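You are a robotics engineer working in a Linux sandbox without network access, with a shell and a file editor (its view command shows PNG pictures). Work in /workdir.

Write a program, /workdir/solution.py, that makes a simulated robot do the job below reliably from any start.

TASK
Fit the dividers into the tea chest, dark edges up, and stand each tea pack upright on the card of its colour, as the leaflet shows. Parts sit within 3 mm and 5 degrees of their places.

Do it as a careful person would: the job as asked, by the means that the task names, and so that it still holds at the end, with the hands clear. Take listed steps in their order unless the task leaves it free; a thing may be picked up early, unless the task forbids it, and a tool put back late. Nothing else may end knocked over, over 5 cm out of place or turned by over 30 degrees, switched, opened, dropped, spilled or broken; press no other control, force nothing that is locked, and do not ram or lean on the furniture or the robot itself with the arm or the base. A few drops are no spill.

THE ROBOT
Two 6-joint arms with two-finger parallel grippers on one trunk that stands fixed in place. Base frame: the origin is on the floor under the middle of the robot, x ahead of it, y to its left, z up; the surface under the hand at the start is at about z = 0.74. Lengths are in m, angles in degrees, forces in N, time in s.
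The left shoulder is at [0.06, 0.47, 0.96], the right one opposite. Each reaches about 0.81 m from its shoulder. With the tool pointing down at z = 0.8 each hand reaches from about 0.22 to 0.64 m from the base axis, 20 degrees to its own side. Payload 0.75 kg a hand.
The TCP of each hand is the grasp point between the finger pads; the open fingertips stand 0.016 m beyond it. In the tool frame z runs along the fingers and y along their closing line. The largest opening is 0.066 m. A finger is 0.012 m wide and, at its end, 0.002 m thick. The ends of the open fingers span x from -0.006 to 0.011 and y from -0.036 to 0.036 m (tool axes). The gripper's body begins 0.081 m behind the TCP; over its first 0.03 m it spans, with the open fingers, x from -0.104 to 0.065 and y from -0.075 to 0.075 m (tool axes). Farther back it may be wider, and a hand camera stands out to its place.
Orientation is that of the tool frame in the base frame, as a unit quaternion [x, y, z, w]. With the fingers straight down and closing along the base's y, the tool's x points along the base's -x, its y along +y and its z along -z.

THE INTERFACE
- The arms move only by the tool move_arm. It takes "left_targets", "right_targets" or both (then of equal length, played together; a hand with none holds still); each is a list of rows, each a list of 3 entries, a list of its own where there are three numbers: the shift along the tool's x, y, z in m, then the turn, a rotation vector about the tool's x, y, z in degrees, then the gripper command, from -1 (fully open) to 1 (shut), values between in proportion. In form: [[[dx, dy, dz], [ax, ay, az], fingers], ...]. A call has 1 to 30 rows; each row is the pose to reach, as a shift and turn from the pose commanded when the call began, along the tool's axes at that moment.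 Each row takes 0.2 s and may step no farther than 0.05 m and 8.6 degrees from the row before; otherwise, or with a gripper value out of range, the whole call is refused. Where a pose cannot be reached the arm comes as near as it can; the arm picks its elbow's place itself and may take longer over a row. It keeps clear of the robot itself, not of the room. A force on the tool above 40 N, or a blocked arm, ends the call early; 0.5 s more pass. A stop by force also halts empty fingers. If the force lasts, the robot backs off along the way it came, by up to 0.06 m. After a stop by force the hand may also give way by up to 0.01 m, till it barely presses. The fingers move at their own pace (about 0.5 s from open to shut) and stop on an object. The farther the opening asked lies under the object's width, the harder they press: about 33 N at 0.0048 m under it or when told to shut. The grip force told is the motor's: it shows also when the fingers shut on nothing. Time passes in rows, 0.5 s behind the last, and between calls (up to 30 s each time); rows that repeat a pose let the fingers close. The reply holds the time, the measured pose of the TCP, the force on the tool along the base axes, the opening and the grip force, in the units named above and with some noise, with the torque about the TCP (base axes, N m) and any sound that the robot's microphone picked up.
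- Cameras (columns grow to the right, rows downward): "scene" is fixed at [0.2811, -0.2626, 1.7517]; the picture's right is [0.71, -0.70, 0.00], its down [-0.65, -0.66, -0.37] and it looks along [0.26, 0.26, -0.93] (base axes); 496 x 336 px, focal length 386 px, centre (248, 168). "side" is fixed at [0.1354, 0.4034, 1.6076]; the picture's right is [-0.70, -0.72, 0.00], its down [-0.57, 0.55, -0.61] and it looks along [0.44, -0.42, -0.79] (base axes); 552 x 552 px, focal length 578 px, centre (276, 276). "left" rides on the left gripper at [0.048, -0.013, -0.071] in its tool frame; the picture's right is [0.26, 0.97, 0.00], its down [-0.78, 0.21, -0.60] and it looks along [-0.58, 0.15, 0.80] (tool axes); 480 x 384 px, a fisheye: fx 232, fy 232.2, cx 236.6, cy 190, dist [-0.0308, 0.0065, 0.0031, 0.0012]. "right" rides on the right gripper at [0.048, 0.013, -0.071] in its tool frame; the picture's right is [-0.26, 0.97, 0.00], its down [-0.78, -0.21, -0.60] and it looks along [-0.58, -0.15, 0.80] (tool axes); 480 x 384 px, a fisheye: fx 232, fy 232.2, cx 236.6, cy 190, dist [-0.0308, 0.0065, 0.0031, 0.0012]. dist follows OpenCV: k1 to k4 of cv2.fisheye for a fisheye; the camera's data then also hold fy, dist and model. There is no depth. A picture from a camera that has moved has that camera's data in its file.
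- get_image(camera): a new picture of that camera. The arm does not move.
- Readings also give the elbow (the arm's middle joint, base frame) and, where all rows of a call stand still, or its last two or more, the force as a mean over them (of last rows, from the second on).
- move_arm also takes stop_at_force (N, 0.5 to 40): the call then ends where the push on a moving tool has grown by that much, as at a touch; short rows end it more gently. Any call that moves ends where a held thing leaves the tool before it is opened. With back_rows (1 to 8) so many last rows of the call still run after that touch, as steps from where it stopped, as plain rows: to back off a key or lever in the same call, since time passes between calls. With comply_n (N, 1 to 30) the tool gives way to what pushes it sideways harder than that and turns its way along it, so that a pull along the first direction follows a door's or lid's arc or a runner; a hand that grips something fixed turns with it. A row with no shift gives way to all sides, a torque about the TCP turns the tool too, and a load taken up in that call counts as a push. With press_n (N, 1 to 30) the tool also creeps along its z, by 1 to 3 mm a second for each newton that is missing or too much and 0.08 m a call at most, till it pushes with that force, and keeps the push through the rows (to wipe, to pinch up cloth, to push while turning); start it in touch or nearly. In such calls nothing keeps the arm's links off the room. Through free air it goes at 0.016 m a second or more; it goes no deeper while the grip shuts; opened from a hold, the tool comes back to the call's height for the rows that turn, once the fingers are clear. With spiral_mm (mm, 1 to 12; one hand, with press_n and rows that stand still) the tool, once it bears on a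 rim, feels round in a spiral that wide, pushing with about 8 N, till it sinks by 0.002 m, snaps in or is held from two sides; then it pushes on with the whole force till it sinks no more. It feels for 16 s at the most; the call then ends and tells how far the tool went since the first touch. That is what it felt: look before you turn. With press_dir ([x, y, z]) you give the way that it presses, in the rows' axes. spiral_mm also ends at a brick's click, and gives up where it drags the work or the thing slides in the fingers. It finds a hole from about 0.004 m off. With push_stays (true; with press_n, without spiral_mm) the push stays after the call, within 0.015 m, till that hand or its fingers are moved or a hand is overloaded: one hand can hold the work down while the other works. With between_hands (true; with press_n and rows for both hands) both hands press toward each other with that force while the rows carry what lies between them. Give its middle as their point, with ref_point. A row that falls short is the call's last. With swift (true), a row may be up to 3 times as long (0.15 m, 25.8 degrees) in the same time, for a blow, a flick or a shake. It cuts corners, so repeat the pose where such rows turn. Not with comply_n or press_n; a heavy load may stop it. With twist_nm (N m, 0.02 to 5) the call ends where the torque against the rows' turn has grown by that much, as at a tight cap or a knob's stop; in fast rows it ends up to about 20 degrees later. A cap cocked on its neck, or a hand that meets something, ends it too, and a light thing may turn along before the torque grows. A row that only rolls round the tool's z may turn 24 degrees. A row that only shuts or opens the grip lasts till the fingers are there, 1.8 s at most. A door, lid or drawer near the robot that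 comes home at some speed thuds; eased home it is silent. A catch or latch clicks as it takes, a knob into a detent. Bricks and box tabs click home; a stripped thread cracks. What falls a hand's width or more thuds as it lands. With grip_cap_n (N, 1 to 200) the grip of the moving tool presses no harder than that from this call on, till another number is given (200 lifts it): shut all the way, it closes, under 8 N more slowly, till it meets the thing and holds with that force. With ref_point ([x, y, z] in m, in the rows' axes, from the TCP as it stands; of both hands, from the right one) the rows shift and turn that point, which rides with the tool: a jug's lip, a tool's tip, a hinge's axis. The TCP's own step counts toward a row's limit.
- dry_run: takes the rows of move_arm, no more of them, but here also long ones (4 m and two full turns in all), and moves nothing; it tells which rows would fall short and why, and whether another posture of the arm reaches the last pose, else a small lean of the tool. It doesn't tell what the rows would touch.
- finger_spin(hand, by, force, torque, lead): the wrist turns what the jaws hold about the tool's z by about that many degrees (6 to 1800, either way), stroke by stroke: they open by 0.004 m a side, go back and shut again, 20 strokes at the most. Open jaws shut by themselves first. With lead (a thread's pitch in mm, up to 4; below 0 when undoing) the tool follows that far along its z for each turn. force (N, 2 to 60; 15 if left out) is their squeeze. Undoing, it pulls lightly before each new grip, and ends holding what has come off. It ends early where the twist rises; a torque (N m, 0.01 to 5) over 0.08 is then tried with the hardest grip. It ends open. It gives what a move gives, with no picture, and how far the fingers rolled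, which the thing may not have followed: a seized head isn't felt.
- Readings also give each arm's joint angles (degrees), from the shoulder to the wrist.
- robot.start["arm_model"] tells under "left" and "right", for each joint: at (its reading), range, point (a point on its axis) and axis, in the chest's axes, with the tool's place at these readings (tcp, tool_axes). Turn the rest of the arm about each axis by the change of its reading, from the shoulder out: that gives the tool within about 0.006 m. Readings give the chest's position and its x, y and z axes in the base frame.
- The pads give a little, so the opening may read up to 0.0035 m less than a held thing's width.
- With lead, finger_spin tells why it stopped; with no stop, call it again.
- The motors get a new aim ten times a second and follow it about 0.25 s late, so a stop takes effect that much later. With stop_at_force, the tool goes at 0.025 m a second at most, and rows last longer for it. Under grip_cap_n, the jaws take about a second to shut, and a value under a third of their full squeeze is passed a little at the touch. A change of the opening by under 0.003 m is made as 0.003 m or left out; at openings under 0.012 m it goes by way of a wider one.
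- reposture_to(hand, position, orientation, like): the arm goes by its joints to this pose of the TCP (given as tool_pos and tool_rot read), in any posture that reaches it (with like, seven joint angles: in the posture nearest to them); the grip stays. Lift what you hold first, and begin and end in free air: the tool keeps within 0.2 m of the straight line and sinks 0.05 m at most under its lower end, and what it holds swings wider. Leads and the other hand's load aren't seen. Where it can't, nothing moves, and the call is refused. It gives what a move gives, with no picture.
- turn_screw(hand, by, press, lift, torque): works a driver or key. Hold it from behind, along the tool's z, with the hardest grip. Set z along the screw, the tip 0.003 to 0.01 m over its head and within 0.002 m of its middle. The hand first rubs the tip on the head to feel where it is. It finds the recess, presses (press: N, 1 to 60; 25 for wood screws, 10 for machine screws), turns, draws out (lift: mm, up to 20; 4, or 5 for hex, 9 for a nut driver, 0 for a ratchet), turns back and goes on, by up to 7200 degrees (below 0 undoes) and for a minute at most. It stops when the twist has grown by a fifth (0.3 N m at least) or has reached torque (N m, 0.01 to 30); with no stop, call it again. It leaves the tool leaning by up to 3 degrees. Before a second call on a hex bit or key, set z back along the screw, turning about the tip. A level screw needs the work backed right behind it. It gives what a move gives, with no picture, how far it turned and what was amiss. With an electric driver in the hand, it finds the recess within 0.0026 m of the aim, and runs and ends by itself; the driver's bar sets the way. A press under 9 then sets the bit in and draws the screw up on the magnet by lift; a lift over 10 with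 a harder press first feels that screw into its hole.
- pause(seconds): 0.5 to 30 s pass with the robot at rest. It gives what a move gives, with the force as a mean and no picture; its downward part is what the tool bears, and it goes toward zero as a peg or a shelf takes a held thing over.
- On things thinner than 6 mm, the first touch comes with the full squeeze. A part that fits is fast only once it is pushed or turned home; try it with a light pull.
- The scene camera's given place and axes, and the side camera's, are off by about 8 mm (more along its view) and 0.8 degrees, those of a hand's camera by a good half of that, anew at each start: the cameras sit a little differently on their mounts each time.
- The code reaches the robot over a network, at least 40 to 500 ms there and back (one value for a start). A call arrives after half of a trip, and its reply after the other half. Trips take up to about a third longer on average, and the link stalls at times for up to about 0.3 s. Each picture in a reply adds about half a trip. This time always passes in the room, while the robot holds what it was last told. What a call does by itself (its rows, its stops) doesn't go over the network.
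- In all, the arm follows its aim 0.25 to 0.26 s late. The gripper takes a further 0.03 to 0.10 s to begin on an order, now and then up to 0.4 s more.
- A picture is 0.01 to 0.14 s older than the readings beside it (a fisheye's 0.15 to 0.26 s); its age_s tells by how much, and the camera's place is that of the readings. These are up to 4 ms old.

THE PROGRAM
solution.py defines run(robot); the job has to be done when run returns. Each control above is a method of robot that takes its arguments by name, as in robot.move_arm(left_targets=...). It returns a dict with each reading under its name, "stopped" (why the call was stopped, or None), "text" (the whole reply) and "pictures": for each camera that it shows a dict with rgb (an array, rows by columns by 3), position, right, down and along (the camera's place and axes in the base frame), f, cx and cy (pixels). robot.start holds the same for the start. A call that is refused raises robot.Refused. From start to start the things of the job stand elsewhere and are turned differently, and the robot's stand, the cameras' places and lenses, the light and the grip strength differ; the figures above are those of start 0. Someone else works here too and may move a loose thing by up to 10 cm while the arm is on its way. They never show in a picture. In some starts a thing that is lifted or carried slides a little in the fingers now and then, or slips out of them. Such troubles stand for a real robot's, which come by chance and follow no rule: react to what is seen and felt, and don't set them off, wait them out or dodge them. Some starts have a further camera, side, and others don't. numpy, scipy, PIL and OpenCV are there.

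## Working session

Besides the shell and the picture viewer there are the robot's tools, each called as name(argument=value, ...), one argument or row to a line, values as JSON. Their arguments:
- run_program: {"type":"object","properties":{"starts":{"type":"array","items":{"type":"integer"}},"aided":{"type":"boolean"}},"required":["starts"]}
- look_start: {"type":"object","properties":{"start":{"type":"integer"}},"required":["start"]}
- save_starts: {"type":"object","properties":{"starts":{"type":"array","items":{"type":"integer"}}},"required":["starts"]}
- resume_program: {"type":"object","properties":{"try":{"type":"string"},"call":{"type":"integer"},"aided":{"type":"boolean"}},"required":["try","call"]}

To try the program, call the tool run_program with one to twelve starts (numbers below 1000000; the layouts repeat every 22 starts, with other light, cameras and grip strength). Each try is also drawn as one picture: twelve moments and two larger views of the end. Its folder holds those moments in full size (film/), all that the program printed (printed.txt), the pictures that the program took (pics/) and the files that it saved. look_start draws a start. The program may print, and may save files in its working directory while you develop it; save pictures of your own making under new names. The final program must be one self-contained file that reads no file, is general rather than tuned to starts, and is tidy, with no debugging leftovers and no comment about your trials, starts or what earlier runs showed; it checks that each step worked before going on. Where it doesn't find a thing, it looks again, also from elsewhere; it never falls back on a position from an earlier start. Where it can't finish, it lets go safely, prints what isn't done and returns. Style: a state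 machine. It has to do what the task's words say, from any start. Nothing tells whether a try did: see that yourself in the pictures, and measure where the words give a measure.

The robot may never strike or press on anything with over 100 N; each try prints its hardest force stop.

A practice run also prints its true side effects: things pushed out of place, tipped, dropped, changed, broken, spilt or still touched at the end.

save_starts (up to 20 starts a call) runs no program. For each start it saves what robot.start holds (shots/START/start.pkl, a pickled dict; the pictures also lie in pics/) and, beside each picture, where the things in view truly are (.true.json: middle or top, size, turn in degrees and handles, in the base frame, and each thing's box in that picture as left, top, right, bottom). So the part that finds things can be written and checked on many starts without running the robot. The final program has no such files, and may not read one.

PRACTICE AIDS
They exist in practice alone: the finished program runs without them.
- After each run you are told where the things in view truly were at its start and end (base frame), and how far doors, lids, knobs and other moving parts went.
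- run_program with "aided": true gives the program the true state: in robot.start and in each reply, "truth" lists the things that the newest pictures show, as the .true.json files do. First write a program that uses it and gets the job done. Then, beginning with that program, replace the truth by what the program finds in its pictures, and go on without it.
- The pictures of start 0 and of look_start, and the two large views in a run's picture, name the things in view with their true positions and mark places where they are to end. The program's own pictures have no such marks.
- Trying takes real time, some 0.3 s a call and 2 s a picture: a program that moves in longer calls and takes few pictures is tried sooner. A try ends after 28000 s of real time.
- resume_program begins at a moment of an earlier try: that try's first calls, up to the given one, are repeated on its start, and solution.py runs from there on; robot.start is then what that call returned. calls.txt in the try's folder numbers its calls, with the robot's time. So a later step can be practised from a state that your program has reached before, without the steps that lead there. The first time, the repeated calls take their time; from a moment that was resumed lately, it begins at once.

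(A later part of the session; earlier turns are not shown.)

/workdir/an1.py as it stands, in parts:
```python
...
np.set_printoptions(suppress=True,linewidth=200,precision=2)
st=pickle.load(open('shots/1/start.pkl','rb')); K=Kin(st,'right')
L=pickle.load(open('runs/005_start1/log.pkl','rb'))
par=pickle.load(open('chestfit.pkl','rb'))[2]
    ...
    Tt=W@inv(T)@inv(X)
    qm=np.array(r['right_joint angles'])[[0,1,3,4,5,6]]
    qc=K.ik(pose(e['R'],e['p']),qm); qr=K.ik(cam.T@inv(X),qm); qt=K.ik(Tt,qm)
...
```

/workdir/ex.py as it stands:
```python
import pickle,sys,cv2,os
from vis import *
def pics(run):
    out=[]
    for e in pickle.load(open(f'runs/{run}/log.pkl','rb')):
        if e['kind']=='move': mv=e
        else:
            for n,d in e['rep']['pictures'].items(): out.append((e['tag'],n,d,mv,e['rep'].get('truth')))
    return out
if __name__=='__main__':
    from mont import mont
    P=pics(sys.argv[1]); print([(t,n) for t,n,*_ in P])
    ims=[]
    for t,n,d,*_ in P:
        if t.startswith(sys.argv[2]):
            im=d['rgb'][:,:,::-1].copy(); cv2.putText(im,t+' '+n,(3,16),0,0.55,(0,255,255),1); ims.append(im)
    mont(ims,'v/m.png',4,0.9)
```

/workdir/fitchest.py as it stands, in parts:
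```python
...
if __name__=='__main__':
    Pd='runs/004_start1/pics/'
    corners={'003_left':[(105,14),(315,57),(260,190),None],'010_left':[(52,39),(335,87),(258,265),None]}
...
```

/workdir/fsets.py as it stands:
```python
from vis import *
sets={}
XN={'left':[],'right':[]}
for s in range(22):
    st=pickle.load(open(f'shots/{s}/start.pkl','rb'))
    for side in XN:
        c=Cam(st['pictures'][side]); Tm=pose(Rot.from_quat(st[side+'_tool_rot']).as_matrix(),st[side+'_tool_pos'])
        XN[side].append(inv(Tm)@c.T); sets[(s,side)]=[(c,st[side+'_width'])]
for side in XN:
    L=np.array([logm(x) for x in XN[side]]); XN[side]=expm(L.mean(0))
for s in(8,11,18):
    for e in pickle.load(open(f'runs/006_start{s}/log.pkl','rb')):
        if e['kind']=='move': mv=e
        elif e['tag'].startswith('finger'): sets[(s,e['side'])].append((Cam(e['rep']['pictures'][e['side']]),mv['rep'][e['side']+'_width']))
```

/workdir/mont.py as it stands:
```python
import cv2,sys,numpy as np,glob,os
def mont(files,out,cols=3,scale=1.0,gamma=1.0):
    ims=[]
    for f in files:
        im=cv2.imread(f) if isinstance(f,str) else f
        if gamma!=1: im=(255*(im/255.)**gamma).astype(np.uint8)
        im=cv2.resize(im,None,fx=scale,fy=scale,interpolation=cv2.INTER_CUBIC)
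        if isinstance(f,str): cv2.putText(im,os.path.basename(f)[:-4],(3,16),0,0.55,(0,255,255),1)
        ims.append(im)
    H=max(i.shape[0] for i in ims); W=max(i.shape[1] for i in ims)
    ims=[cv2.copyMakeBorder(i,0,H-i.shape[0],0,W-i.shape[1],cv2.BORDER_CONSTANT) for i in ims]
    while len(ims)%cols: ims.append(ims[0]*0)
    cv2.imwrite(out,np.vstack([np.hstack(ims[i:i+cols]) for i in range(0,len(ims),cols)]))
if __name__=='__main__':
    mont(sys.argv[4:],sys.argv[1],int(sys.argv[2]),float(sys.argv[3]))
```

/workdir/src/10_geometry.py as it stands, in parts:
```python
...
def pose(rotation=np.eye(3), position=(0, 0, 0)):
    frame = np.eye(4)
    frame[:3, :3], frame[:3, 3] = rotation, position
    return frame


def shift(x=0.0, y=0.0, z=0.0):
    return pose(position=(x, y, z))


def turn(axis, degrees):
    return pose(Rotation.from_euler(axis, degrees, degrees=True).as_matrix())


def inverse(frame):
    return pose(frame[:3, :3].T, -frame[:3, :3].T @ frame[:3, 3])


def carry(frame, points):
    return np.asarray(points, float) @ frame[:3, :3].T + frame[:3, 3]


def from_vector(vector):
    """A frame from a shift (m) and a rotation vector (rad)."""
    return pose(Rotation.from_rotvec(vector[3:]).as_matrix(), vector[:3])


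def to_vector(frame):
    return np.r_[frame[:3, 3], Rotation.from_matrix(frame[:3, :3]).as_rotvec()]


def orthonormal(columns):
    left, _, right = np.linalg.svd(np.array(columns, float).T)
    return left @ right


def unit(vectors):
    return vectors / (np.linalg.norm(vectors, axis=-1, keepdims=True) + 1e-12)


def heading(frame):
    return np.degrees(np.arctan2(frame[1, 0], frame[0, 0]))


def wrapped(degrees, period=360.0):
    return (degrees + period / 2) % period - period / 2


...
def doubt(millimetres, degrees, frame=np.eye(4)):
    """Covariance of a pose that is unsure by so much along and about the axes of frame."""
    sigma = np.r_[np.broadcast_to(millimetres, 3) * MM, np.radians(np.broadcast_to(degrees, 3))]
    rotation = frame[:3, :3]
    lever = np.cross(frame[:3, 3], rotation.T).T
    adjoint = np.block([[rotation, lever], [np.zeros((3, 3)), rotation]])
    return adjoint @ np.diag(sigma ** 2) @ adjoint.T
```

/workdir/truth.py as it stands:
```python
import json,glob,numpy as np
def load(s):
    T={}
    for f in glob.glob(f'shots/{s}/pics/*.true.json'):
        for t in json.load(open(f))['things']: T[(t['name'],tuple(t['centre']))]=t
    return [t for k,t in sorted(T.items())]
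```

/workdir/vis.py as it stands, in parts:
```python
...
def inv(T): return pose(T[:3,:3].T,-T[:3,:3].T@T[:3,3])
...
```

View /workdir/v/m.png

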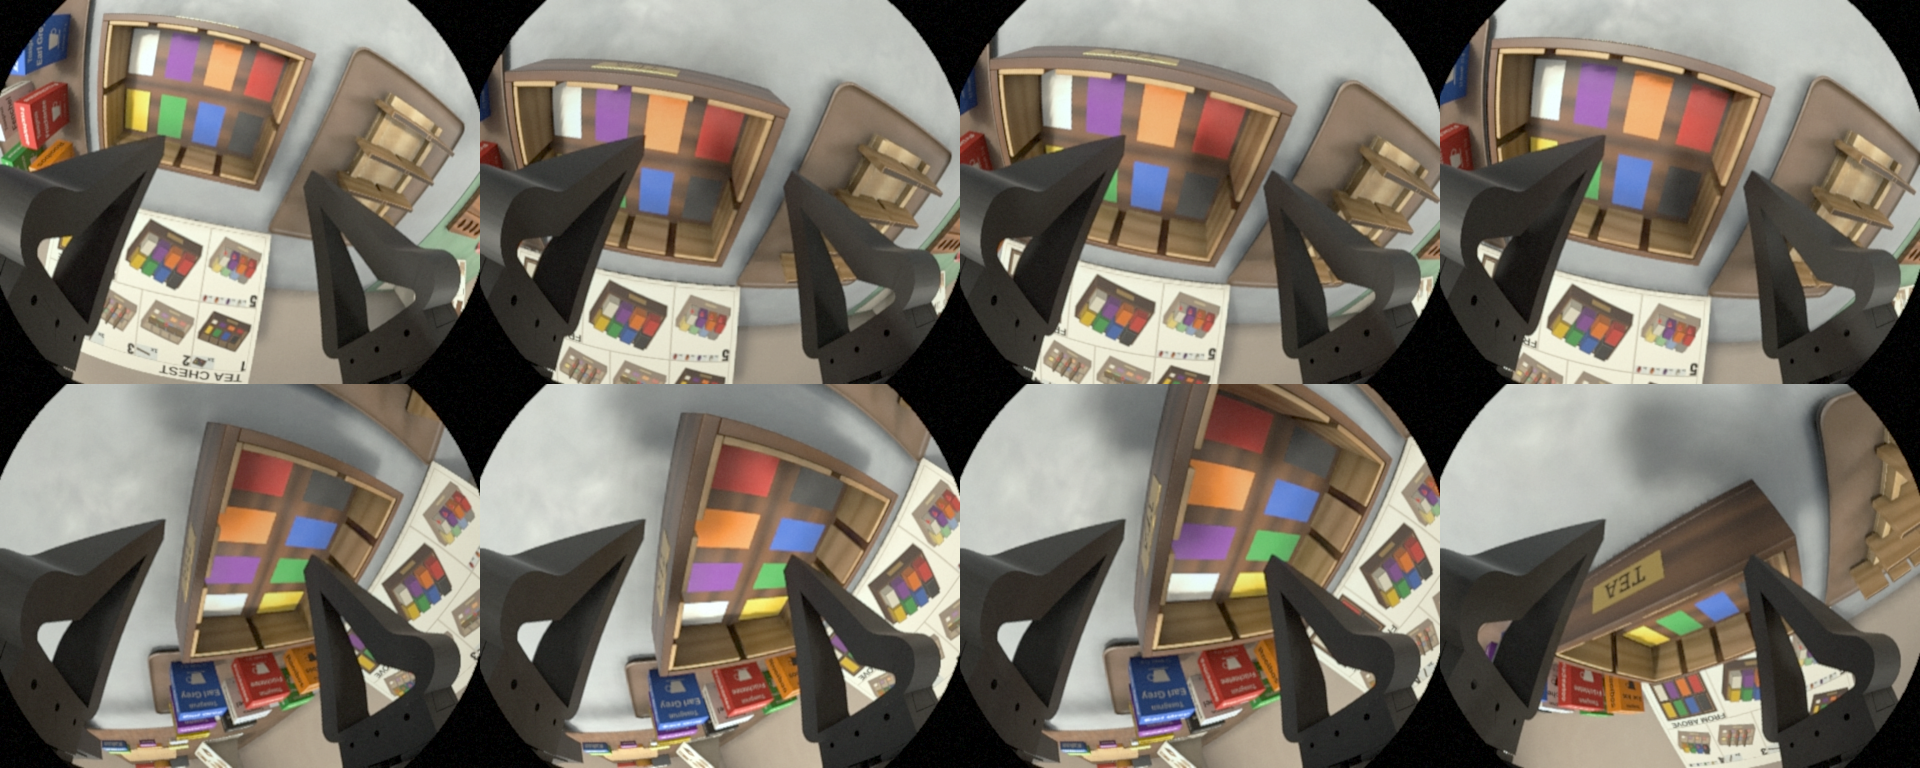

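```bash
cd /workdir && cat > src/20_vision.py <<'E'


# ---------------------------------------------------------------- pictures

TABLE = 0.74
BENCH = (0.20, 0.80, -0.58, 0.58)
HUES = {"red": (0, 9), "orange": (24, 8), "yellow": (50, 11), "green": (125, 35),
        "blue": (218, 22), "purple": (283, 25)}


def ramp(value, low, high):
    return np.clip((value - low) / (high - low), 0.0, 1.0)


def likeness(rgb, colour):
    """How much white-balanced pixels look like the named colour, from 0 to 1."""
    hsv = cv2.cvtColor(np.ascontiguousarray(rgb, np.float32), cv2.COLOR_RGB2HSV)
    hue, saturation, value = hsv[..., 0], hsv[..., 1], hsv[..., 2]
    if colour == "white":
        return ramp(saturation, 0.28, 0.18) * ramp(value, 170, 225)
    if colour == "black":
        return ramp(saturation * value, 24, 12) * ramp(value, 125, 95)
    if colour == "table":
        return ramp(saturation, 0.2, 0.12) * ramp(value, 60, 100)
    if colour == "wood":
        return ramp(abs(hue - 36), 16, 9) * ramp(saturation, 0.16, 0.26) * ramp(value, 50, 90)
    if colour == "brown":
        return ramp(abs(wrapped(hue - 20)), 28, 20) * ramp(saturation, 0.1, 0.2)
    if colour == "cool":
        return ramp(abs(hue - 200), 115, 100) * ramp(saturation, 0.25, 0.4) * ramp(value, 40, 70)
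    middle, spread = HUES[colour]
    least = 0.4 if colour in ("red", "orange") else 0.22
    return (ramp(abs(wrapped(hue - middle)), 1.5 * spread, 0.8 * spread)
            * ramp(saturation, least, least + 0.12) * ramp(saturation * value, 15, 35))


class View:
    """One picture with its lens, its place, and the part of it that is free of the fingers."""

    def __init__(self, picture, place=None, balance=None):
        self.rgb = cv2.GaussianBlur(picture["rgb"].astype(np.float32), (0, 0), 0.6)
        self.focal = np.array([picture["f"], picture.get("fy", picture["f"])])
        self.centre = np.array([picture["cx"], picture["cy"]])
        self.distortion = picture.get("dist")
        self.place = self.told_place(picture) if place is None else place
        self.free = np.zeros(self.rgb.shape[:2], np.uint8)
        self.free[2:-2, 2:-2] = 1
        if self.distortion is not None:
            rows, columns = np.indices(self.free.shape)
            self.free[np.hypot(columns - self.centre[0], rows - self.centre[1]) > 234] = 0
        self.balance = self.table_balance() if balance is None else balance
        self.rgb *= self.balance

    @staticmethod
    def told_place(picture):
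        return pose(orthonormal([picture["right"], picture["down"], picture["along"]]), picture["position"])

    def pixels(self, points, frame=np.eye(4)):
        """Where points, given in frame, lie in the picture."""
        seen = carry(inverse(self.place) @ frame, points)
        if self.distortion is None:
            return seen[..., :2] / seen[..., 2:] * self.focal + self.centre
        radius = np.hypot(seen[..., :1], seen[..., 1:2]) + 1e-12
        angle = np.minimum(np.arctan2(radius, seen[..., 2:]), 1.7)
        stretch = np.polyval([*self.distortion[::-1], 1.0], angle ** 2)
        return seen[..., :2] * (angle * stretch / radius) * self.focal + self.centre

    @staticmethod
    def sample(image, pixels):
        return cv2.remap(image, pixels.astype(np.float32), None, cv2.INTER_LINEAR)

    def table_balance(self):
        """Gains that turn the grey table neutral."""
        pixels = self.pixels(grid((0.21, 0.6, -0.5, 0.5), TABLE, 5 * MM))
        colours = self.sample(self.rgb, pixels)[self.sample(self.free, pixels) > 0]
        colours = colours[(colours.min(1) > 90) & (colours.max(1) < 250)]
        if len(colours) < 20:
            return np.ones(3, np.float32)
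        tint = np.ptp(colours, axis=1) / colours.max(1)
        colours = colours[tint < np.percentile(tint, 20) + 0.1]
        return np.median(colours.mean(1, keepdims=True) / colours, axis=0)

    def cover(self, corners, frame, margin=3):
        """Rule out the pixels of a convex body."""
        corners = np.asarray(corners, float)
        share = np.linspace(0, 1, 9)[:, None, None, None]
        points = (corners[:, None] * share + corners[None] * (1 - share)).reshape(-1, 3)
        outline = cv2.convexHull(np.round(self.pixels(points, frame)).astype(np.int32))
        cv2.fillConvexPoly(self.free, outline, 0)
        cv2.polylines(self.free, [outline], True, 0, 2 * margin)


def grid(area, height, step):
    x, y = np.meshgrid(np.arange(area[0] + step / 2, area[1], step),
                       np.arange(area[2] + step / 2, area[3], step), indexing="ij")
    return np.stack([x, y, np.full_like(x, height)], axis=-1)


def search(view, layers, level, area, headings):
    """Slide a pattern of coloured layers (colour, weight, points) over an area.

    Returns the best pose and its score; a perfect match scores the sum of the positive weights.
    """
    step = 3 * MM
    half = int(max(np.linalg.norm(points[:, :2], axis=1).max() for *_, points in layers) / step) + 2
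    wide = np.add(area, np.array([-1, 1, -1, 1]) * half * step)
    maps = []
    for colour, weight, points in layers:
        cells = grid(wide, level + points[0, 2], step)
        pixels = view.pixels(cells)
        seen = view.sample(likeness(view.rgb, colour), pixels)
        maps.append(weight * np.where(view.sample(view.free, pixels) > 0, seen, 0.4).astype(np.float32))
    best = None, -np.inf
    for angle in headings:
        total = 0.0
        for (*_, points), values in zip(layers, maps):
            kernel = np.zeros((2 * half + 1, 2 * half + 1), np.float32)
            spots = np.round(carry(turn("z", angle), points)[:, :2] / step).astype(int) + half
            np.add.at(kernel, tuple(spots.T), 1.0 / len(spots))
            total = total + cv2.filter2D(values, -1, kernel)[half:-half, half:-half]
        row, column = np.unravel_index(total.argmax(), total.shape)
        if total[row, column] > best[1]:
            best = shift(*cells[row + half, column + half, :2], level) @ turn("z", angle), total[row, column]
    return best


# ---------------------------------------------------------------- fitting outlines

class Shape:
    """Edges to look for, and the boxes that can hide them. Measures are given in mm."""

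    def __init__(self):
        self.points, self.along, self.inward = np.zeros((3, 0, 3))
        self.kinds = np.zeros(0, object)
        self.boxes = []

    def line(self, start, end, inward, kind, spacing=4.0):
        start, end = np.array(start, float), np.array(end, float)
        count = max(2, int(np.linalg.norm(end - start) / spacing))
        points = start + (end - start) * ((np.arange(count) + 0.7) / (count + 0.4))[:, None]
        self.points = np.vstack([self.points, points * MM])
        self.along = np.vstack([self.along, np.tile(unit(end - start), (count, 1))])
        self.inward = np.vstack([self.inward, np.tile(unit(np.array(inward, float)), (count, 1))])
        self.kinds = np.append(self.kinds, [kind] * count)

    def rectangle(self, x0, x1, y0, y1, z, kind, sides="xXyY", spacing=4.0):
        lines = {"x": ((x0, y0, z), (x0, y1, z), (x1 - x0, 0, 0)), "X": ((x1, y0, z), (x1, y1, z), (x0 - x1, 0, 0)),
                 "y": ((x0, y0, z), (x1, y0, z), (0, y1 - y0, 0)), "Y": ((x0, y1, z), (x1, y1, z), (0, y0 - y1, 0))}
        for side in sides:
            self.line(*lines[side], kind, spacing)

    def box(self, corner, opposite, eye=None, outline=None, crease=None, spacing=4.0):
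        """A solid box; with eye, also its outline and its inner creases as seen from there."""
        low, high = np.minimum(corner, opposite) * 1.0, np.maximum(corner, opposite) * 1.0
        self.boxes.append((np.eye(4), low * MM, high * MM))
        if eye is None:
            return
        for axis in range(3):
            across = [(axis + 1) % 3, (axis + 2) % 3]
            for signs in np.array([(-1, -1), (-1, 1), (1, -1), (1, 1)]):
                start, end, inward = low.copy(), high.copy(), np.zeros(3)
                start[across] = end[across] = np.where(signs > 0, high[across], low[across])
                inward[across] = -signs
                facing = unit(eye / MM - (start + end) / 2)[across] * signs
                if facing.min() < 0 < facing.max() and outline:
                    self.line(start, end, inward, outline, spacing)
                elif facing.min() > 0.06 and crease:
                    self.line(start, end, inward, crease, spacing)

    def add(self, other, frame, edges=True):
        self.boxes += [(frame @ inner, low, high) for inner, low, high in other.boxes]
        if edges:
            self.points = np.vstack([self.points, carry(frame, other.points)])
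            self.along = np.vstack([self.along, other.along @ frame[:3, :3].T])
            self.inward = np.vstack([self.inward, other.inward @ frame[:3, :3].T])
            self.kinds = np.append(self.kinds, other.kinds)
        return self

    def visible(self, eye):
        shown = np.ones(len(self.points), bool)
        for frame, low, high in self.boxes:
            origin = carry(inverse(frame), eye)
            rays = carry(inverse(frame), self.points) - origin + 1e-12
            first, second = (low + 0.1 * MM - origin) / rays, (high - 0.1 * MM - origin) / rays
            enter, leave = np.minimum(first, second).max(1), np.maximum(first, second).min(1)
            shown &= ~((enter < leave) & (enter < 1) & (leave > 0))
        return shown


def plausible(kind, inner, outer):
    """How well the colours on the two sides of a step suit this kind of edge, from 0 to 1."""
    lighter = np.log((inner.max(-1) + 15) / (outer.max(-1) + 15))
    if kind == "light":
        return ramp(lighter, 0.0, 0.12)
    if kind == "dark":
        return ramp(-lighter, 0.0, 0.12)
    if kind == "finger":
        return ramp(-lighter, 0.1, 0.4) * likeness(inner, "black")
    if kind == "strip":
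        return ramp((outer - inner) @ np.array([0.5, 0.5, -0.8]), 2, 10) * (1 - 0.7 * likeness(inner, "wood"))
    if kind == "wood":
        return likeness(inner, "wood")
    colour, *crease = kind.split()
    if colour == "white":
        inside, outside = (ramp(np.ptp(rgb, axis=-1) / (rgb.max(-1) + 1), 0.42, 0.3) * ramp(rgb.max(-1), 55, 85)
                           for rgb in (inner, outer))
        return inside * (outside if crease else 0.6 + 0.4 * ramp(lighter, 0.0, 0.12))
    inside, outside = likeness(inner, colour), likeness(outer, colour)
    return inside * (outside if crease else 1 - 0.5 * outside)


class Steps:
    """The colour steps that lie across a shape's edges in a picture, near where a pose puts them."""

    PITCH = 0.5

    def __init__(self, view, shape, frame, root, least_reach):
        shown = shape.visible(carry(inverse(frame), view.place[:3, 3]))
        shown &= view.sample(view.free, view.pixels(shape.points, frame)[None])[0] > 0
        self.count = int(shown.sum())
        if self.count < 8:
            return
        self.points, self.kinds = shape.points[shown], shape.kinds[shown]
        self.spots = view.pixels(self.points, frame)
        slope = np.stack([view.pixels(self.points + 1e-5 * axis, frame) - self.spots for axis in np.eye(3)], 1) / 1e-5
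        tangent = unit(np.einsum("ni,nij->nj", shape.along[shown], slope))
        normal = tangent[:, ::-1] * (-1, 1)
        self.normal = normal * np.sign(np.einsum("ni,nij,nj->n", shape.inward[shown], slope, normal))[:, None]
        push = np.einsum("nij,nj->ni", slope, self.normal)
        self.effect = np.hstack([push, np.cross(self.points, push)]) @ root
        self.spread = np.linalg.norm(self.effect, axis=1)
        self.reach = int(np.clip(3 * np.percentile(self.spread, 90), 5, 60)) if least_reach is None else least_reach
        offsets = np.arange(-self.reach - 2, self.reach + 2.1, self.PITCH)
        track = self.spots[:, None] + offsets[:, None] * self.normal[:, None]
        colours = sum(view.sample(view.rgb, track + side * tangent[:, None]) for side in (-1, 0, 1)) / 3
        free = view.sample(view.free, track) > 0
        change = np.linalg.norm(colours[:, 4:] - colours[:, :-4] + colours[:, 3:-1] - colours[:, 1:-3], axis=-1)
        before, here, after = change[:, 1:-3], change[:, 2:-2], change[:, 3:-1]
        self.offsets = offsets[4:-4] + self.PITCH * np.clip(
            0.5 * (before - after) / np.minimum(before - 2 * here + after, -1e-6), -0.5, 0.5)
        self.weights = ramp(here, 6, 40) ** 0.5 * ((here > before) & (here >= after) & free[:, 8:] & free[:, :-8])
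        for kind in set(self.kinds):
            rows = self.kinds == kind
            self.weights[rows] *= plausible(kind, colours[rows, 7:-1], colours[rows, 1:-7])

    def best_guess(self):
        """The change of pose, in units of its doubt, that explains the most steps."""
        random = np.random.default_rng(0)
        leaders, scale = np.zeros((1, 6)), 1.2
        for draws in (4000, 2000, 1500, 1000, 1000):
            width = max(0.8, 0.25 * scale * np.median(self.spread)) / self.PITCH
            span = np.arange(-int(2 * width), int(2 * width) + 1)
            table = grey_dilation(self.weights, structure=-(span[None] / (2 * width)) ** 2, mode="constant")
            table[:, [0, -1]] = 0
            guesses = leaders[random.integers(len(leaders), size=draws)] + scale * random.normal(size=(draws, 6))
            guesses = np.vstack([leaders, guesses])
            cells = np.round((guesses @ self.effect.T + self.reach) / self.PITCH).astype(int)
            score = table[np.arange(self.count), np.clip(cells, 0, table.shape[1] - 1)].mean(1)
            leaders = guesses[np.argsort(0.003 * (guesses ** 2).sum(1) - score)[:30]]
            scale *= 0.45
        return leaders[0]

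    def nearest(self, width):
        """For each point the offset of the likeliest step close by, and the trust in it."""
        trust = self.weights / (1 + (self.offsets / width) ** 2) ** 2
        choice = np.arange(self.count), trust.argmax(1)
        return self.offsets[choice], trust[choice]


class Fit:
    """A shape's pose in a picture: frame, its covariance, and the share of the edges that were found."""

    def __init__(self, view, outline, frame, covariance):
        self.frame, self.covariance, self.quality, self.count = frame, covariance, 0.0, 0
        root = np.linalg.cholesky(covariance + 1e-12 * np.eye(6))
        change = np.zeros(6)
        for share, width in ((1, None), (0.3, None), (1, 3.0), (1, 2.0), (1, 1.5), (1, 1.2), (1, 1.2)):
            if width is None or width > 2:
                shape = outline(carry(inverse(self.frame), view.place[:3, 3]))
            steps = Steps(view, shape, self.frame, share * root, width and 4)
            if steps.count < 8:
                return
            if width is None:
                change = change + share * steps.best_guess()
            else:
                offsets, trust = steps.nearest(width)
                information = steps.effect.T @ (steps.effect * trust[:, None]) + np.eye(6)
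                change = change + np.linalg.solve(information, steps.effect.T @ (offsets * trust) - change)
            self.frame = frame @ from_vector(root @ change)
        self.covariance = root @ np.linalg.inv(information) @ root.T
        self.quality, self.count = float((trust > 0.2).mean()), steps.count
        self.steps = steps
E
cat > src/30_parts.py <<'E'


# ---------------------------------------------------------------- the parts (mm)

CHEST_X, CHEST_Y, CHEST_TOP = 86.0, 104.0, 60.0
WALL, LINING, LINING_TOP, FLOOR = 8.0, 4.0, 56.0, 10.0
SLOT, PITCH, ROW = 10.0, 48.0, 39.0
CARD_X, CARD_Y = 27.5, 15.0
LONG, SHORT, THICKNESS, DIVIDER_TOP, NOTCH = 191.0, 155.0, 8.0, 46.0, 9.0
PACK = np.array([65.0, 35.0, 82.0])
HOLDER_X, HOLDER_Y, HOLDER_FLOOR, HOLDER_TOP, RAIL = 110.0, 60.0, 6.0, 18.0, 10.0
HOLDER_SLOTS = (-90.0, -30.0, 30.0, 90.0)
TRAY_FLOOR = 4.0
COMPARTMENTS = [(x, k * PITCH) for x in (ROW, -ROW) for k in (-1.5, -0.5, 0.5, 1.5)]
COLOURS = [*HUES, "white", "black"]

FINGER_PARTS = (
    [(8.3, 0, 16), (-1.5, 0, 15), (8.3, 1.5, 16), (17, 4, -27), (17, 20.5, -27), (-17, 4, -27), (-17, 20.5, -27)],
    [(17, 4, -27), (-17, 4, -27), (19, 36, -30), (-18, 36, -30), (23, 42, -42), (-23, 42, -42),
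     (25, 34, -62), (-30, 34, -62), (25, 6, -62), (-30, 6, -62)])


def finger_shape(opening):
    shape = Shape()
    for sign in (-1, 1):
        def corner(x, y, z):
            return x, sign * (opening / MM / 2 + y), z
        shape.line(corner(7.0, -0.05, 14.8), corner(-0.7, -0.1, 14.7), (0, sign, -1), "finger", 1.5)
        shape.line(corner(-1.19, -0.1, 14.72), corner(-22.68, 5.96, -44.0), (0.2, sign, 0), "finger", 3.0)
        shape.line(corner(8.27, 1.34, 16.0), corner(16.67, 19.89, -26.0), (-1, 0, 0), "finger", 3.0)
    return shape


def chest_shape(eye):
    shape = Shape()
    shape.box((-CHEST_X, -CHEST_Y, 0), (CHEST_X, CHEST_Y, CHEST_TOP), eye, "dark")
    shape.boxes = []
    shape.box((-CHEST_X, -CHEST_Y, 0), (CHEST_X, CHEST_Y, FLOOR))
    for angle in (0, 90, 180, 270):
        deep, wide, slots = (CHEST_Y, CHEST_X, [0]) if angle % 180 else (CHEST_X, CHEST_Y, [-PITCH, 0, PITCH])
        side, face = Shape(), deep - WALL - LINING
        side.box((deep - WALL, -wide, 0), (deep, wide, CHEST_TOP))
        ends = [WALL + LINING - wide, *(y + s * SLOT / 2 for y in slots for s in (-1, 1)), wide - WALL - LINING]
        for start, end in zip(ends[::2], ends[1::2]):
            side.box((face, start, 0), (deep - WALL, end, LINING_TOP))
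            side.rectangle(face, deep - WALL, start, end, LINING_TOP, "light", "xX")
        for y in slots:
            for sign in (-1, 1):
                edge = y + sign * SLOT / 2
                side.line((face, edge, FLOOR), (face, edge, LINING_TOP), (0, sign, 0), "light", 6.0)
                side.line((face, edge, LINING_TOP), (deep - WALL, edge, LINING_TOP), (0, sign, 0), "light")
        shape.add(side, turn("z", angle))
    for x, y in COMPARTMENTS:
        shape.rectangle(x - CARD_X, x + CARD_X, y - CARD_Y, y + CARD_Y, FLOOR + 0.3, "light", spacing=6.0)
    return shape


def divider_shape(length, eye=None):
    """A divider standing dark edge up: the long one notched on top, a short one underneath."""
    shape, half, side = Shape(), length / 2, THICKNESS / 2
    notches = (-PITCH, 0, PITCH) if length == LONG else (0,)
    ends = [-half, *(x + s * NOTCH / 2 for x in notches for s in (-1, 1)), half]
    heights = (0, DIVIDER_TOP / 2) if length == LONG else (DIVIDER_TOP / 2, DIVIDER_TOP)
    shape.box((-half, -side, heights[0]), (half, side, heights[1]))
    for start, end in zip(ends[::2], ends[1::2]):
        shape.box((start, -side, 0), (end, side, DIVIDER_TOP))
        strip = start + 0.5, end - 0.5, 0.5 - side, side - 0.5, DIVIDER_TOP + 0.2, "strip"
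        shape.rectangle(*strip, "yY", 2.5)
        shape.rectangle(*strip, "xX", 1.2)
    if eye is not None:
        near = np.copysign(side, eye[1])
        if abs(eye[1]) > (side + 4) * MM:
            shape.line((-half, near, 0), (half, near, 0), (0, 0, 1), "wood")
            for sign in (-1, 1):
                y = -near if sign * eye[0] > half * MM else near
                shape.line((sign * half, y, 0), (sign * half, y, DIVIDER_TOP), (-sign, -np.sign(y), 0), "wood")
    return shape


def holder_shape(eye=None):
    shape = Shape()
    shape.box((-HOLDER_X, -HOLDER_Y, 0), (HOLDER_X, HOLDER_Y, HOLDER_FLOOR))
    shape.rectangle(-HOLDER_X, HOLDER_X, RAIL - HOLDER_Y, HOLDER_Y - RAIL, HOLDER_FLOOR, "light", "xX", 3.0)
    ends = [-HOLDER_X, *(x + s * SLOT / 2 for x in HOLDER_SLOTS for s in (-1, 1)), HOLDER_X]
    for sign in (-1, 1):
        for start, end in zip(ends[::2], ends[1::2]):
            inner, outer = sign * (HOLDER_Y - RAIL), sign * HOLDER_Y
            shape.box((start, inner, 0), (end, outer, HOLDER_TOP))
            shape.rectangle(start, end, inner, outer, HOLDER_TOP, "light", spacing=3.0)
    return shape


def pack_shape(colour, eye=None):
    shape = Shape()
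    shape.box(PACK * (-0.5, -0.5, 0), PACK * (0.5, 0.5, 1), eye, colour, colour + " crease", 2.5)
    return shape


def patch(half_x, half_y, z, band=None, at=(0, 0)):
    """Points that fill a level rectangle, or only a band along its border."""
    points = grid((-half_x, half_x, -half_y, half_y), z, 2.0).reshape(-1, 3)
    if band:
        points = points[(abs(points[:, 0]) > half_x - band) | (abs(points[:, 1]) > half_y - band)]
    return (points + (*at, 0)) * MM


def chest_layers():
    return [("brown", 0.8, patch(CHEST_X, CHEST_Y, CHEST_TOP, 12)),
            ("brown", -0.8, patch(CHEST_X + 14, CHEST_Y + 14, CHEST_TOP, 12)),
            ("cool", 1.0, patch(CHEST_X - 16, CHEST_Y - 16, FLOOR)),
            ("table", -0.5, patch(CHEST_X, CHEST_Y, FLOOR))]


def holder_layers():
    return [("wood", 0.5, patch(HOLDER_X, HOLDER_Y, HOLDER_TOP)),
            ("wood", 0.5, patch(HOLDER_X, HOLDER_Y, HOLDER_TOP, 12)),
            ("wood", -0.8, patch(HOLDER_X + 24, HOLDER_Y + 24, HOLDER_TOP, 20))]


def pack_layers(colour, size=PACK):
    half_x, half_y, height = size * (0.5, 0.5, 1)
    body = 0.0 if colour == "white" else 0.3
    return [(colour, 1 - body, patch(half_x, half_y, height, 8)),
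            (colour, body, patch(half_x, half_y, 0.3 * height)),
            (colour, -0.8, patch(half_x + 10, half_y + 10, height, 8))]
E
cat > lib.py <<'E'
# dev: load the sources into one namespace
import glob as _g, pickle, sys, time, json
for _f in sorted(_g.glob('/workdir/src/[1-8]*.py')): exec(compile(open(_f).read(),_f,'exec'))
from mont import mont
np.set_printoptions(suppress=True,linewidth=200,precision=2)
def fmt(T):
    x=to_vector(T); return f"{(x[:3]*1000).round(1)} {np.degrees(x[3:]).round(2)}"
def canvas(view,scale=2,gamma=0.8,mask=True):
    im=(255*(np.clip(view.rgb[:,:,::-1],0,255)/255.)**gamma).astype(np.uint8)
    im=cv2.resize(im,None,fx=scale,fy=scale,interpolation=cv2.INTER_CUBIC)
    if mask:
        cs,_=cv2.findContours(cv2.resize(view.free,None,fx=scale,fy=scale,interpolation=cv2.INTER_NEAREST),cv2.RETR_LIST,cv2.CHAIN_APPROX_NONE); cv2.drawContours(im,cs,-1,(255,128,0),1)
    return im
def drawfit(im,fit,scale=2):
    if not hasattr(fit,'steps'): return im
    s=fit.steps; o,t=s.nearest(1.2)
    for p,ok in zip(s.spots,t>0.2): cv2.circle(im,tuple(np.round(((p+.5)*scale-.5)*16).astype(int)),int(10*scale),(0,255,0) if ok else (0,0,255),-1,cv2.LINE_AA,4)
    return im
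def drawbox(im,view,T,size,scale=2,col=(0,255,0)):
    x,y,z=np.array(size)*(.5,.5,1)*MM; c=np.array([(-x,-y,z),(x,-y,z),(x,y,z),(-x,y,z),(-x,-y,z)])
    P=np.vstack([np.linspace(a,b,10) for a,b in zip(c,c[1:])])
    cv2.polylines(im,[np.round(((view.pixels(P,T)+.5)*scale-.5)*16).astype(np.int32)],False,col,1,cv2.LINE_AA,4); return im
def tpose(t,z): return shift(*t['centre'][:2],z)@turn('z',t['yaw']+90)
E
cat > t_scene.py <<'E'
from lib import *
import truth
from ex import pics
D=[(s,pickle.load(open(f'shots/{s}/start.pkl','rb'))['pictures']['scene']) for s in range(22)]
ims=[]
for s,d in D:
    v=View(d); T={t['name']:t for t in truth.load(s)}; out=f'{s:2d} '; im=canvas(v,1,mask=False)
    for name,L,z,hs,size in [('tea chest',chest_layers(),TABLE,range(-90,90,5),(172,208,60)),('divider holder',holder_layers(),TABLE+.004,range(-90,90,5),(220,120,18))]+[(c+' tea pack',pack_layers(c),TABLE+.004,range(-90,90,10),PACK) for c in COLOURS]:
        F,sc=search(v,L,z,BENCH,hs); drawbox(im,v,F,size,1)
        if name in T:
            e=inverse(tpose(T[name],z))@F; dd=np.linalg.norm(e[:2,3])*1000
            out+=f"{name[:3]} {sc:.2f}/{dd:.0f}/{wrapped(heading(e),180):.0f}{'!!' if dd>35 else ''} "
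    print(out); ims.append(im)
mont(ims[:12],'v/m.png',4,0.95)
E
time python3 t_scene.py
```

```text
 0 tea 0.70/12/-2 div 0.47/11/2 red 0.73/13/-5 ora 0.71/11/4 yel 0.49/20/3 gre 0.76/10/-4 blu 0.81/13/-4 pur 0.80/11/1 whi 0.86/11/4 bla 0.60/9/2 
 1 tea 0.64/8/2 div 0.52/7/2 red 0.63/11/4 ora 0.63/13/-7 yel 0.59/333/2!! gre 0.58/10/5 blu 0.67/8/5 pur 0.69/11/0 whi 0.89/8/-1 bla 0.60/112/21!! 
 2 tea 0.89/16/-1 div 0.54/15/1 red 0.68/282/1!! ora 0.80/295/0!! yel 0.67/311/-1!! gre 0.64/26/2 blu 0.71/22/2 pur 0.69/22/-3 whi 0.57/300/25!! bla 0.62/563/88!! 
 3 div 0.48/21/6 red 0.77/13/-1 ora 0.76/16/-2 yel 0.58/304/7!! gre 0.79/18/0 blu 0.83/13/0 pur 0.76/12/-5 whi 0.88/13/4 bla 0.59/15/6 
 4 tea 0.82/18/1 div 0.53/23/-27 red 0.67/22/3 ora 0.67/298/2!! yel 0.50/328/11!! gre 0.79/23/4 blu 0.77/19/4 pur 0.79/23/-1 whi 0.91/22/-2 bla 0.64/22/0 
 5 tea 0.63/21/-4 div 0.59/23/1 red 0.64/23/-2 ora 0.73/294/7!! yel 0.61/320/-4!! gre 0.61/286/-1!! blu 0.68/16/19 pur 0.55/271/-6!! whi 0.56/311/-17!! bla 0.59/101/85!! 
 6 tea 0.91/17/0 div 0.46/55/-85!! red 0.61/294/-3!! ora 0.77/314/6!! yel 0.64/313/-5!! gre 0.66/18/-2 blu 0.60/244/-2!! pur 0.70/19/3 whi 0.90/16/2 bla 0.68/610/-86!! 
 7 tea 0.74/12/0 div 0.54/22/0 red 0.73/12/2 ora 0.68/11/1 yel 0.57/322/10!! gre 0.80/11/3 blu 0.80/13/3 pur 0.80/12/-2 whi 0.89/11/2 bla 0.66/310/-81!! 
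 8 tea 0.92/10/2 div 0.50/9/-2 red 0.64/299/4!! ora 0.81/304/3!! yel 0.66/333/2!! gre 0.68/15/5 blu 0.75/12/5 pur 0.56/283/0!! whi 0.77/15/-1 bla 0.69/15/1 
 9 tea 0.90/20/-2 div 0.48/88/79!! red 0.71/20/5 ora 0.76/295/4!! yel 0.69/298/3!! gre 0.71/24/-4 blu 0.68/17/6 pur 0.74/20/1 whi 0.88/22/-5 bla 0.66/202/-88!! 
10 tea 0.88/11/2 red 0.74/12/-1 ora 0.79/311/-2!! yel 0.69/325/-3!! gre 0.80/16/0 blu 0.82/12/0 pur 0.78/13/-5 whi 0.89/12/2 bla 0.62/14/-4 
11 tea 0.89/15/2 red 0.74/13/0 ora 0.83/303/-1!! yel 0.68/314/-2!! gre 0.78/11/1 blu 0.83/12/1 pur 0.80/11/-4 whi 0.87/11/5 bla 0.63/8/-3 
12 tea 0.89/11/-2 div 0.53/9/-2 red 0.64/10/5 ora 0.78/298/4!! yel 0.68/310/3!! gre 0.71/12/-4 blu 0.79/11/-4 pur 0.76/12/1 whi 0.87/11/-3 bla 0.65/240/-88!! 
13 tea 0.89/15/0 div 0.37/131/-90!! red 0.67/18/2 ora 0.80/294/1!! yel 0.68/321/0!! gre 0.75/21/3 blu 0.81/15/3 pur 0.75/18/8 whi 0.87/21/-3 bla 0.61/18/-1 
14 div 0.57/15/1 red 0.71/21/3 ora 0.67/19/2 yel 0.54/17/1 gre 0.79/21/4 blu 0.78/16/4 pur 0.82/20/-1 whi 0.84/21/-3 bla 0.56/19/0 
15 tea 0.61/272/-2!! red 0.73/5/5 ora 0.73/4/4 yel 0.55/306/3!! gre 0.78/3/-4 blu 0.85/5/-4 pur 0.83/6/1 whi 0.88/4/4 bla 0.67/345/82!! 
16 tea 0.93/23/1 div 0.65/28/1 red 0.78/23/3 ora 0.85/309/2!! yel 0.67/343/1!! gre 0.84/25/4 blu 0.60/22/4 pur 0.82/23/-1 whi 0.88/23/2 bla 0.65/55/10!! 
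17 tea 0.92/7/0 div 0.69/7/1 red 0.75/5/0 ora 0.80/292/-1!! yel 0.70/321/-2!! gre 0.81/2/1 blu 0.78/5/1 pur 0.76/3/-4 whi 0.94/5/-1 bla 0.66/4/-3 
18 tea 0.94/13/0 div 0.45/49/84!! red 0.72/17/2 ora 0.77/307/1!! yel 0.68/311/0!! gre 0.74/18/-7 blu 0.87/17/3 pur 0.79/18/-2 whi 0.91/18/-3 bla 0.63/21/-1 
19 tea 0.83/25/0 div 0.47/55/2!! red 0.77/29/7 ora 0.72/30/-4 yel 0.55/336/5!! gre 0.80/32/-2 blu 0.51/264/8!! pur 0.75/33/3 whi 0.84/34/2 bla 0.62/37/4!! 
20 tea 0.79/12/1 red 0.61/11/8 ora 0.66/18/-3 yel 0.58/333/-4!! gre 0.59/17/-1 blu 0.68/15/-1 pur 0.66/15/4 whi 0.88/14/3 bla 0.64/101/35!! 
21 tea 0.89/9/0 red 0.60/2/2 ora 0.74/321/1!! yel 0.59/339/0!! gre 0.64/8/3 blu 0.68/4/3 pur 0.49/289/-2!! whi 0.86/7/-5 bla 0.68/7/-1 
real	1m12.623s
user	1m12.454s
sys	0m0.926s
```

View /workdir/v/m.png

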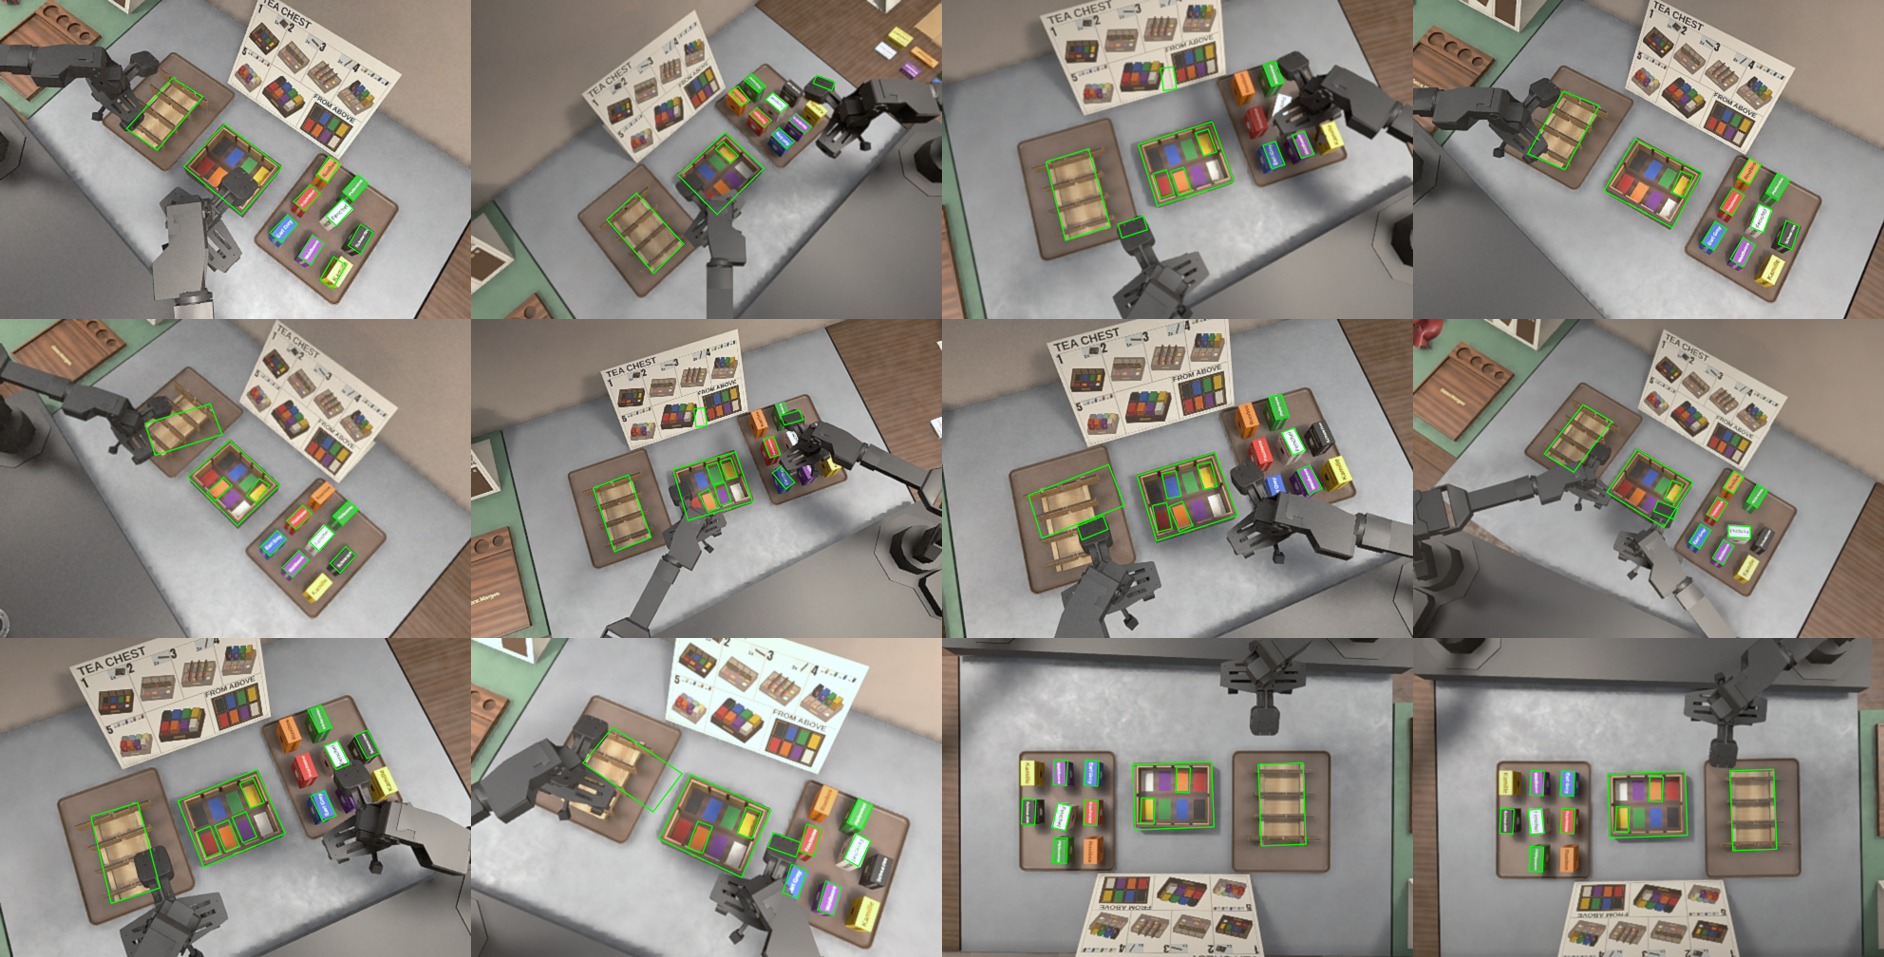

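```bash
cd /workdir && cat > t_kin.py <<'E'
from lib import *
from ex import pics
import truth
from fsets import XN
def calib(side,L):
    F=np.eye(4); C=doubt((4,4,8),0.45,XN[side])
    for d,w in L:
        f=Fit(View(d,XN[side],np.ones(3)),lambda e:finger_shape(w),F,C); F,C=f.frame,f.covariance
    return inverse(F)@XN[side],f.quality
def handview(d,side,X,w,bal):
    tool=View.told_place(d)@inverse(XN[side]); v=View(d,tool@X,bal)
    for sg in(-1,1):
        for part in FINGER_PARTS: v.cover((np.array(part)*MM+(0,w/2,0))*(1,sg,1),tool)
    return v,tool
if __name__=='__main__':
    st=pickle.load(open('shots/1/start.pkl','rb'))
    X={}; bal={}
    for side in XN: X[side],q=calib(side,[(st['pictures'][side],st[side+'_width'])]); bal[side]=View(st['pictures'][side]).balance; print(fmt(inverse(XN[side])@X[side]),q,bal[side])
    out=[];ims=[]
    for run in('004_start1','005_start1'):
        for t,side,d,mv,tr in pics(run):
            if side=='scene' or t[:4] in('step','dith','down','wall'): continue
            c=[x for x in tr if x['name']=='tea chest']
            if not c: continue
            W=tpose(c[0],TABLE); v,tool=handview(d,side,X[side],mv['rep'][side+'_width'],bal[side])
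            t0=time.time(); f=Fit(v,chest_shape,W,doubt(10,3,inverse(W)@tool))
            print(t,side,f.count,'%.2f %.2fs'%(f.quality,time.time()-t0),fmt(inverse(W)@f.frame),np.sqrt(np.diag(f.covariance))*1000)
            im=drawfit(canvas(v),f); cv2.putText(im,t,(3,30),0,1,(0,255,255),2); ims.append(im)
            out.append((run,t,side,tool,f.frame,f.quality,W,mv['rep'][side+'_joint angles']))
    mont(ims[:8]+ims[-15:-11],'v/m.png',4,0.5); pickle.dump(out,open('kinfit.pkl','wb'))
E
python3 t_kin.py
```

```text
[ 0.1 -2.3 -3.5] [-0.03  0.25  0.13] 0.8 [1.   0.98 1.02]
[-4.5 -3.7 14.6] [ 0.02  0.6  -0.81] 0.625 [0.92 0.99 1.11]
chest0 left 697 0.91 0.20s [-13.8  11.2  -3.8] [0.42 3.66 0.83] [0.16 0.11 0.19 3.39 2.83 1.1 ]
chest1 left 543 0.83 0.14s [1.5 2.5 7.3] [-1.4   1.9   1.49] [0.1  0.08 0.12 2.51 1.86 1.  ]
chest2 left 571 0.79 0.15s [-3.1  7.6  0.2] [-0.49  2.7   1.56] [0.09 0.08 0.11 2.36 1.68 0.97]
chest3 left 645 0.83 0.15s [-12.9  11.3  -6.7] [0.51 4.47 0.94] [0.12 0.08 0.12 2.67 2.12 0.86]
chest4 left 603 0.73 0.15s [-0.4 13.4 -3.4] [0.05 2.37 2.32] [0.13 0.12 0.16 1.74 1.86 1.03]
chest5 left 593 0.72 0.14s [ 0.8 13.5 -2.9] [0.18 2.35 2.42] [0.12 0.11 0.14 1.54 1.63 0.93]
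chest6 left 607 0.72 0.15s [-0.7 13.1 -3.1] [-0.16  2.39  2.12] [0.11 0.08 0.11 2.03 1.55 1.19]
chest7 left 406 0.84 0.11s [ 3.8 15.5 -4.5] [0.04 2.51 2.09] [0.35 0.15 0.28 3.23 2.19 2.26]
chest8 left 292 0.63 0.08s [ 1.8 20.  -5.2] [1.23 2.72 3.56] [0.93 0.31 0.37 3.19 3.81 3.97]
div0 left 44 0.86 0.04s [10.6  0.6 -0.2] [-0.67  1.92  2.57] [ 3.56  4.13  3.49 19.78 16.32 16.72]
div1 left 17 0.94 0.04s [ 6.1  0.8 -0.2] [-0.31  2.78  1.77] [20.85  8.9   7.02 31.29 31.75 45.15]
div2 left 30 0.70 0.04s [  1.8   9.3 -15.5] [1.7  2.62 0.99] [ 6.19  7.64  6.46 27.54 26.39 27.84]
div3 left 0 0.00 0.01s [0. 0. 0.] [0. 0. 0.] [21.09 14.43 23.26 52.36 52.36 52.36]
div4 left 0 0.00 0.01s [0. 0. 0.] [0. 0. 0.] [22.09 12.72 21.25 52.36 52.36 52.36]
div5 left 0 0.00 0.01s [0. 0. 0.] [0. 0. 0.] [22.01 12.13 21.01 52.36 52.36 52.36]
div6 left 0 0.00 0.01s [0. 0. 0.] [0. 0. 0.] [21.3  12.9  22.2  52.36 52.36 52.36]
div7 left 0 0.00 0.01s [0. 0. 0.] [0. 0. 0.] [21.23 12.91 22.15 52.36 52.36 52.36]
div8 left 359 0.60 0.10s [13.9 15.7 -1.3] [-0.6   2.66  2.69] [0.62 1.54 0.51 3.27 4.18 3.61]
pack0 right 196 0.93 0.07s [ 2.7  6.9 -4.6] [ 0.81 -0.39  0.2 ] [0.61 1.22 1.72 6.31 7.77 4.58]
pack1 right 79 0.92 0.05s [ 4.7  7.3 -7. ] [ 0.39 -0.17  0.13] [ 1.21  2.33  3.64 22.1  12.07  9.76]
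pack2 right 38 0.66 0.04s [ -3.  -12.9 -10.9] [-2.4   1.33 -0.28] [ 4.04  6.01  7.17 31.23 22.04 24.24]
pack3 right 88 0.95 0.05s [ 3.1  2.2 -3.4] [ 1.21  0.1  -0.29] [0.43 0.58 0.71 4.56 5.97 4.81]
pack4 right 403 0.66 0.12s [4.3 4.2 1.8] [ 2.19 -0.64  0.75] [0.2  0.11 0.27 2.93 4.56 1.34]
s right 495 0.88 0.14s [-0.1 -0.7 -4.8] [1.04 1.08 0.3 ] [0.2  0.11 0.26 3.7  4.26 2.26]
p0 right 499 0.70 0.13s [ 0.9 -1.4 -4.3] [1.45 1.03 0.37] [0.15 0.13 0.18 2.76 2.99 2.19]
yaw0 right 483 0.70 0.12s [ 0.9 -1.7 -4.2] [1.05 1.09 0.13] [0.15 0.12 0.16 2.56 2.62 2.03]
yaw1 right 482 0.70 0.12s [ 0.9 -1.7 -4.3] [0.98 1.08 0.12] [0.15 0.12 0.16 2.58 2.63 2.05]
yaw2 right 474 0.68 0.12s [ 1.1 -1.7 -3.9] [ 0.84  1.21 -0.02] [0.15 0.12 0.16 2.74 2.67 2.1 ]
yaw3 right 471 0.67 0.12s [ 1.3 -1.9 -4.6] [1.11 0.95 0.22] [0.15 0.12 0.16 2.78 2.7  2.11]
yaw2 right 470 0.65 0.12s [ 1.2 -1.7 -4.2] [1.01 1.06 0.11] [0.16 0.12 0.16 2.8  2.69 2.12]
yaw1 right 468 0.67 0.12s [ 1.1 -2.5 -4.4] [1.13 0.93 0.23] [0.15 0.12 0.17 2.72 2.72 2.07]
yaw0 right 474 0.66 0.13s [ 1.4 -2.  -4.3] [1.29 0.75 0.38] [0.15 0.13 0.18 2.71 2.87 2.1 ]
yaw-1 right 488 0.69 0.13s [ 1.  -2.2 -4.4] [1.13 0.98 0.25] [0.15 0.13 0.18 2.53 2.92 2.15]
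yaw0 right 484 0.70 0.13s [ 1.1 -1.9 -4.4] [1.06 0.97 0.22] [0.15 0.13 0.17 2.52 2.73 2.09]
yaw0 right 484 0.69 0.13s [ 1.  -2.  -4.3] [0.97 1.05 0.14] [0.15 0.13 0.17 2.52 2.73 2.09]
yaw0 right 484 0.69 0.14s [ 1.1 -2.  -4.3] [0.99 1.01 0.17] [0.15 0.13 0.17 2.53 2.74 2.1 ]
```

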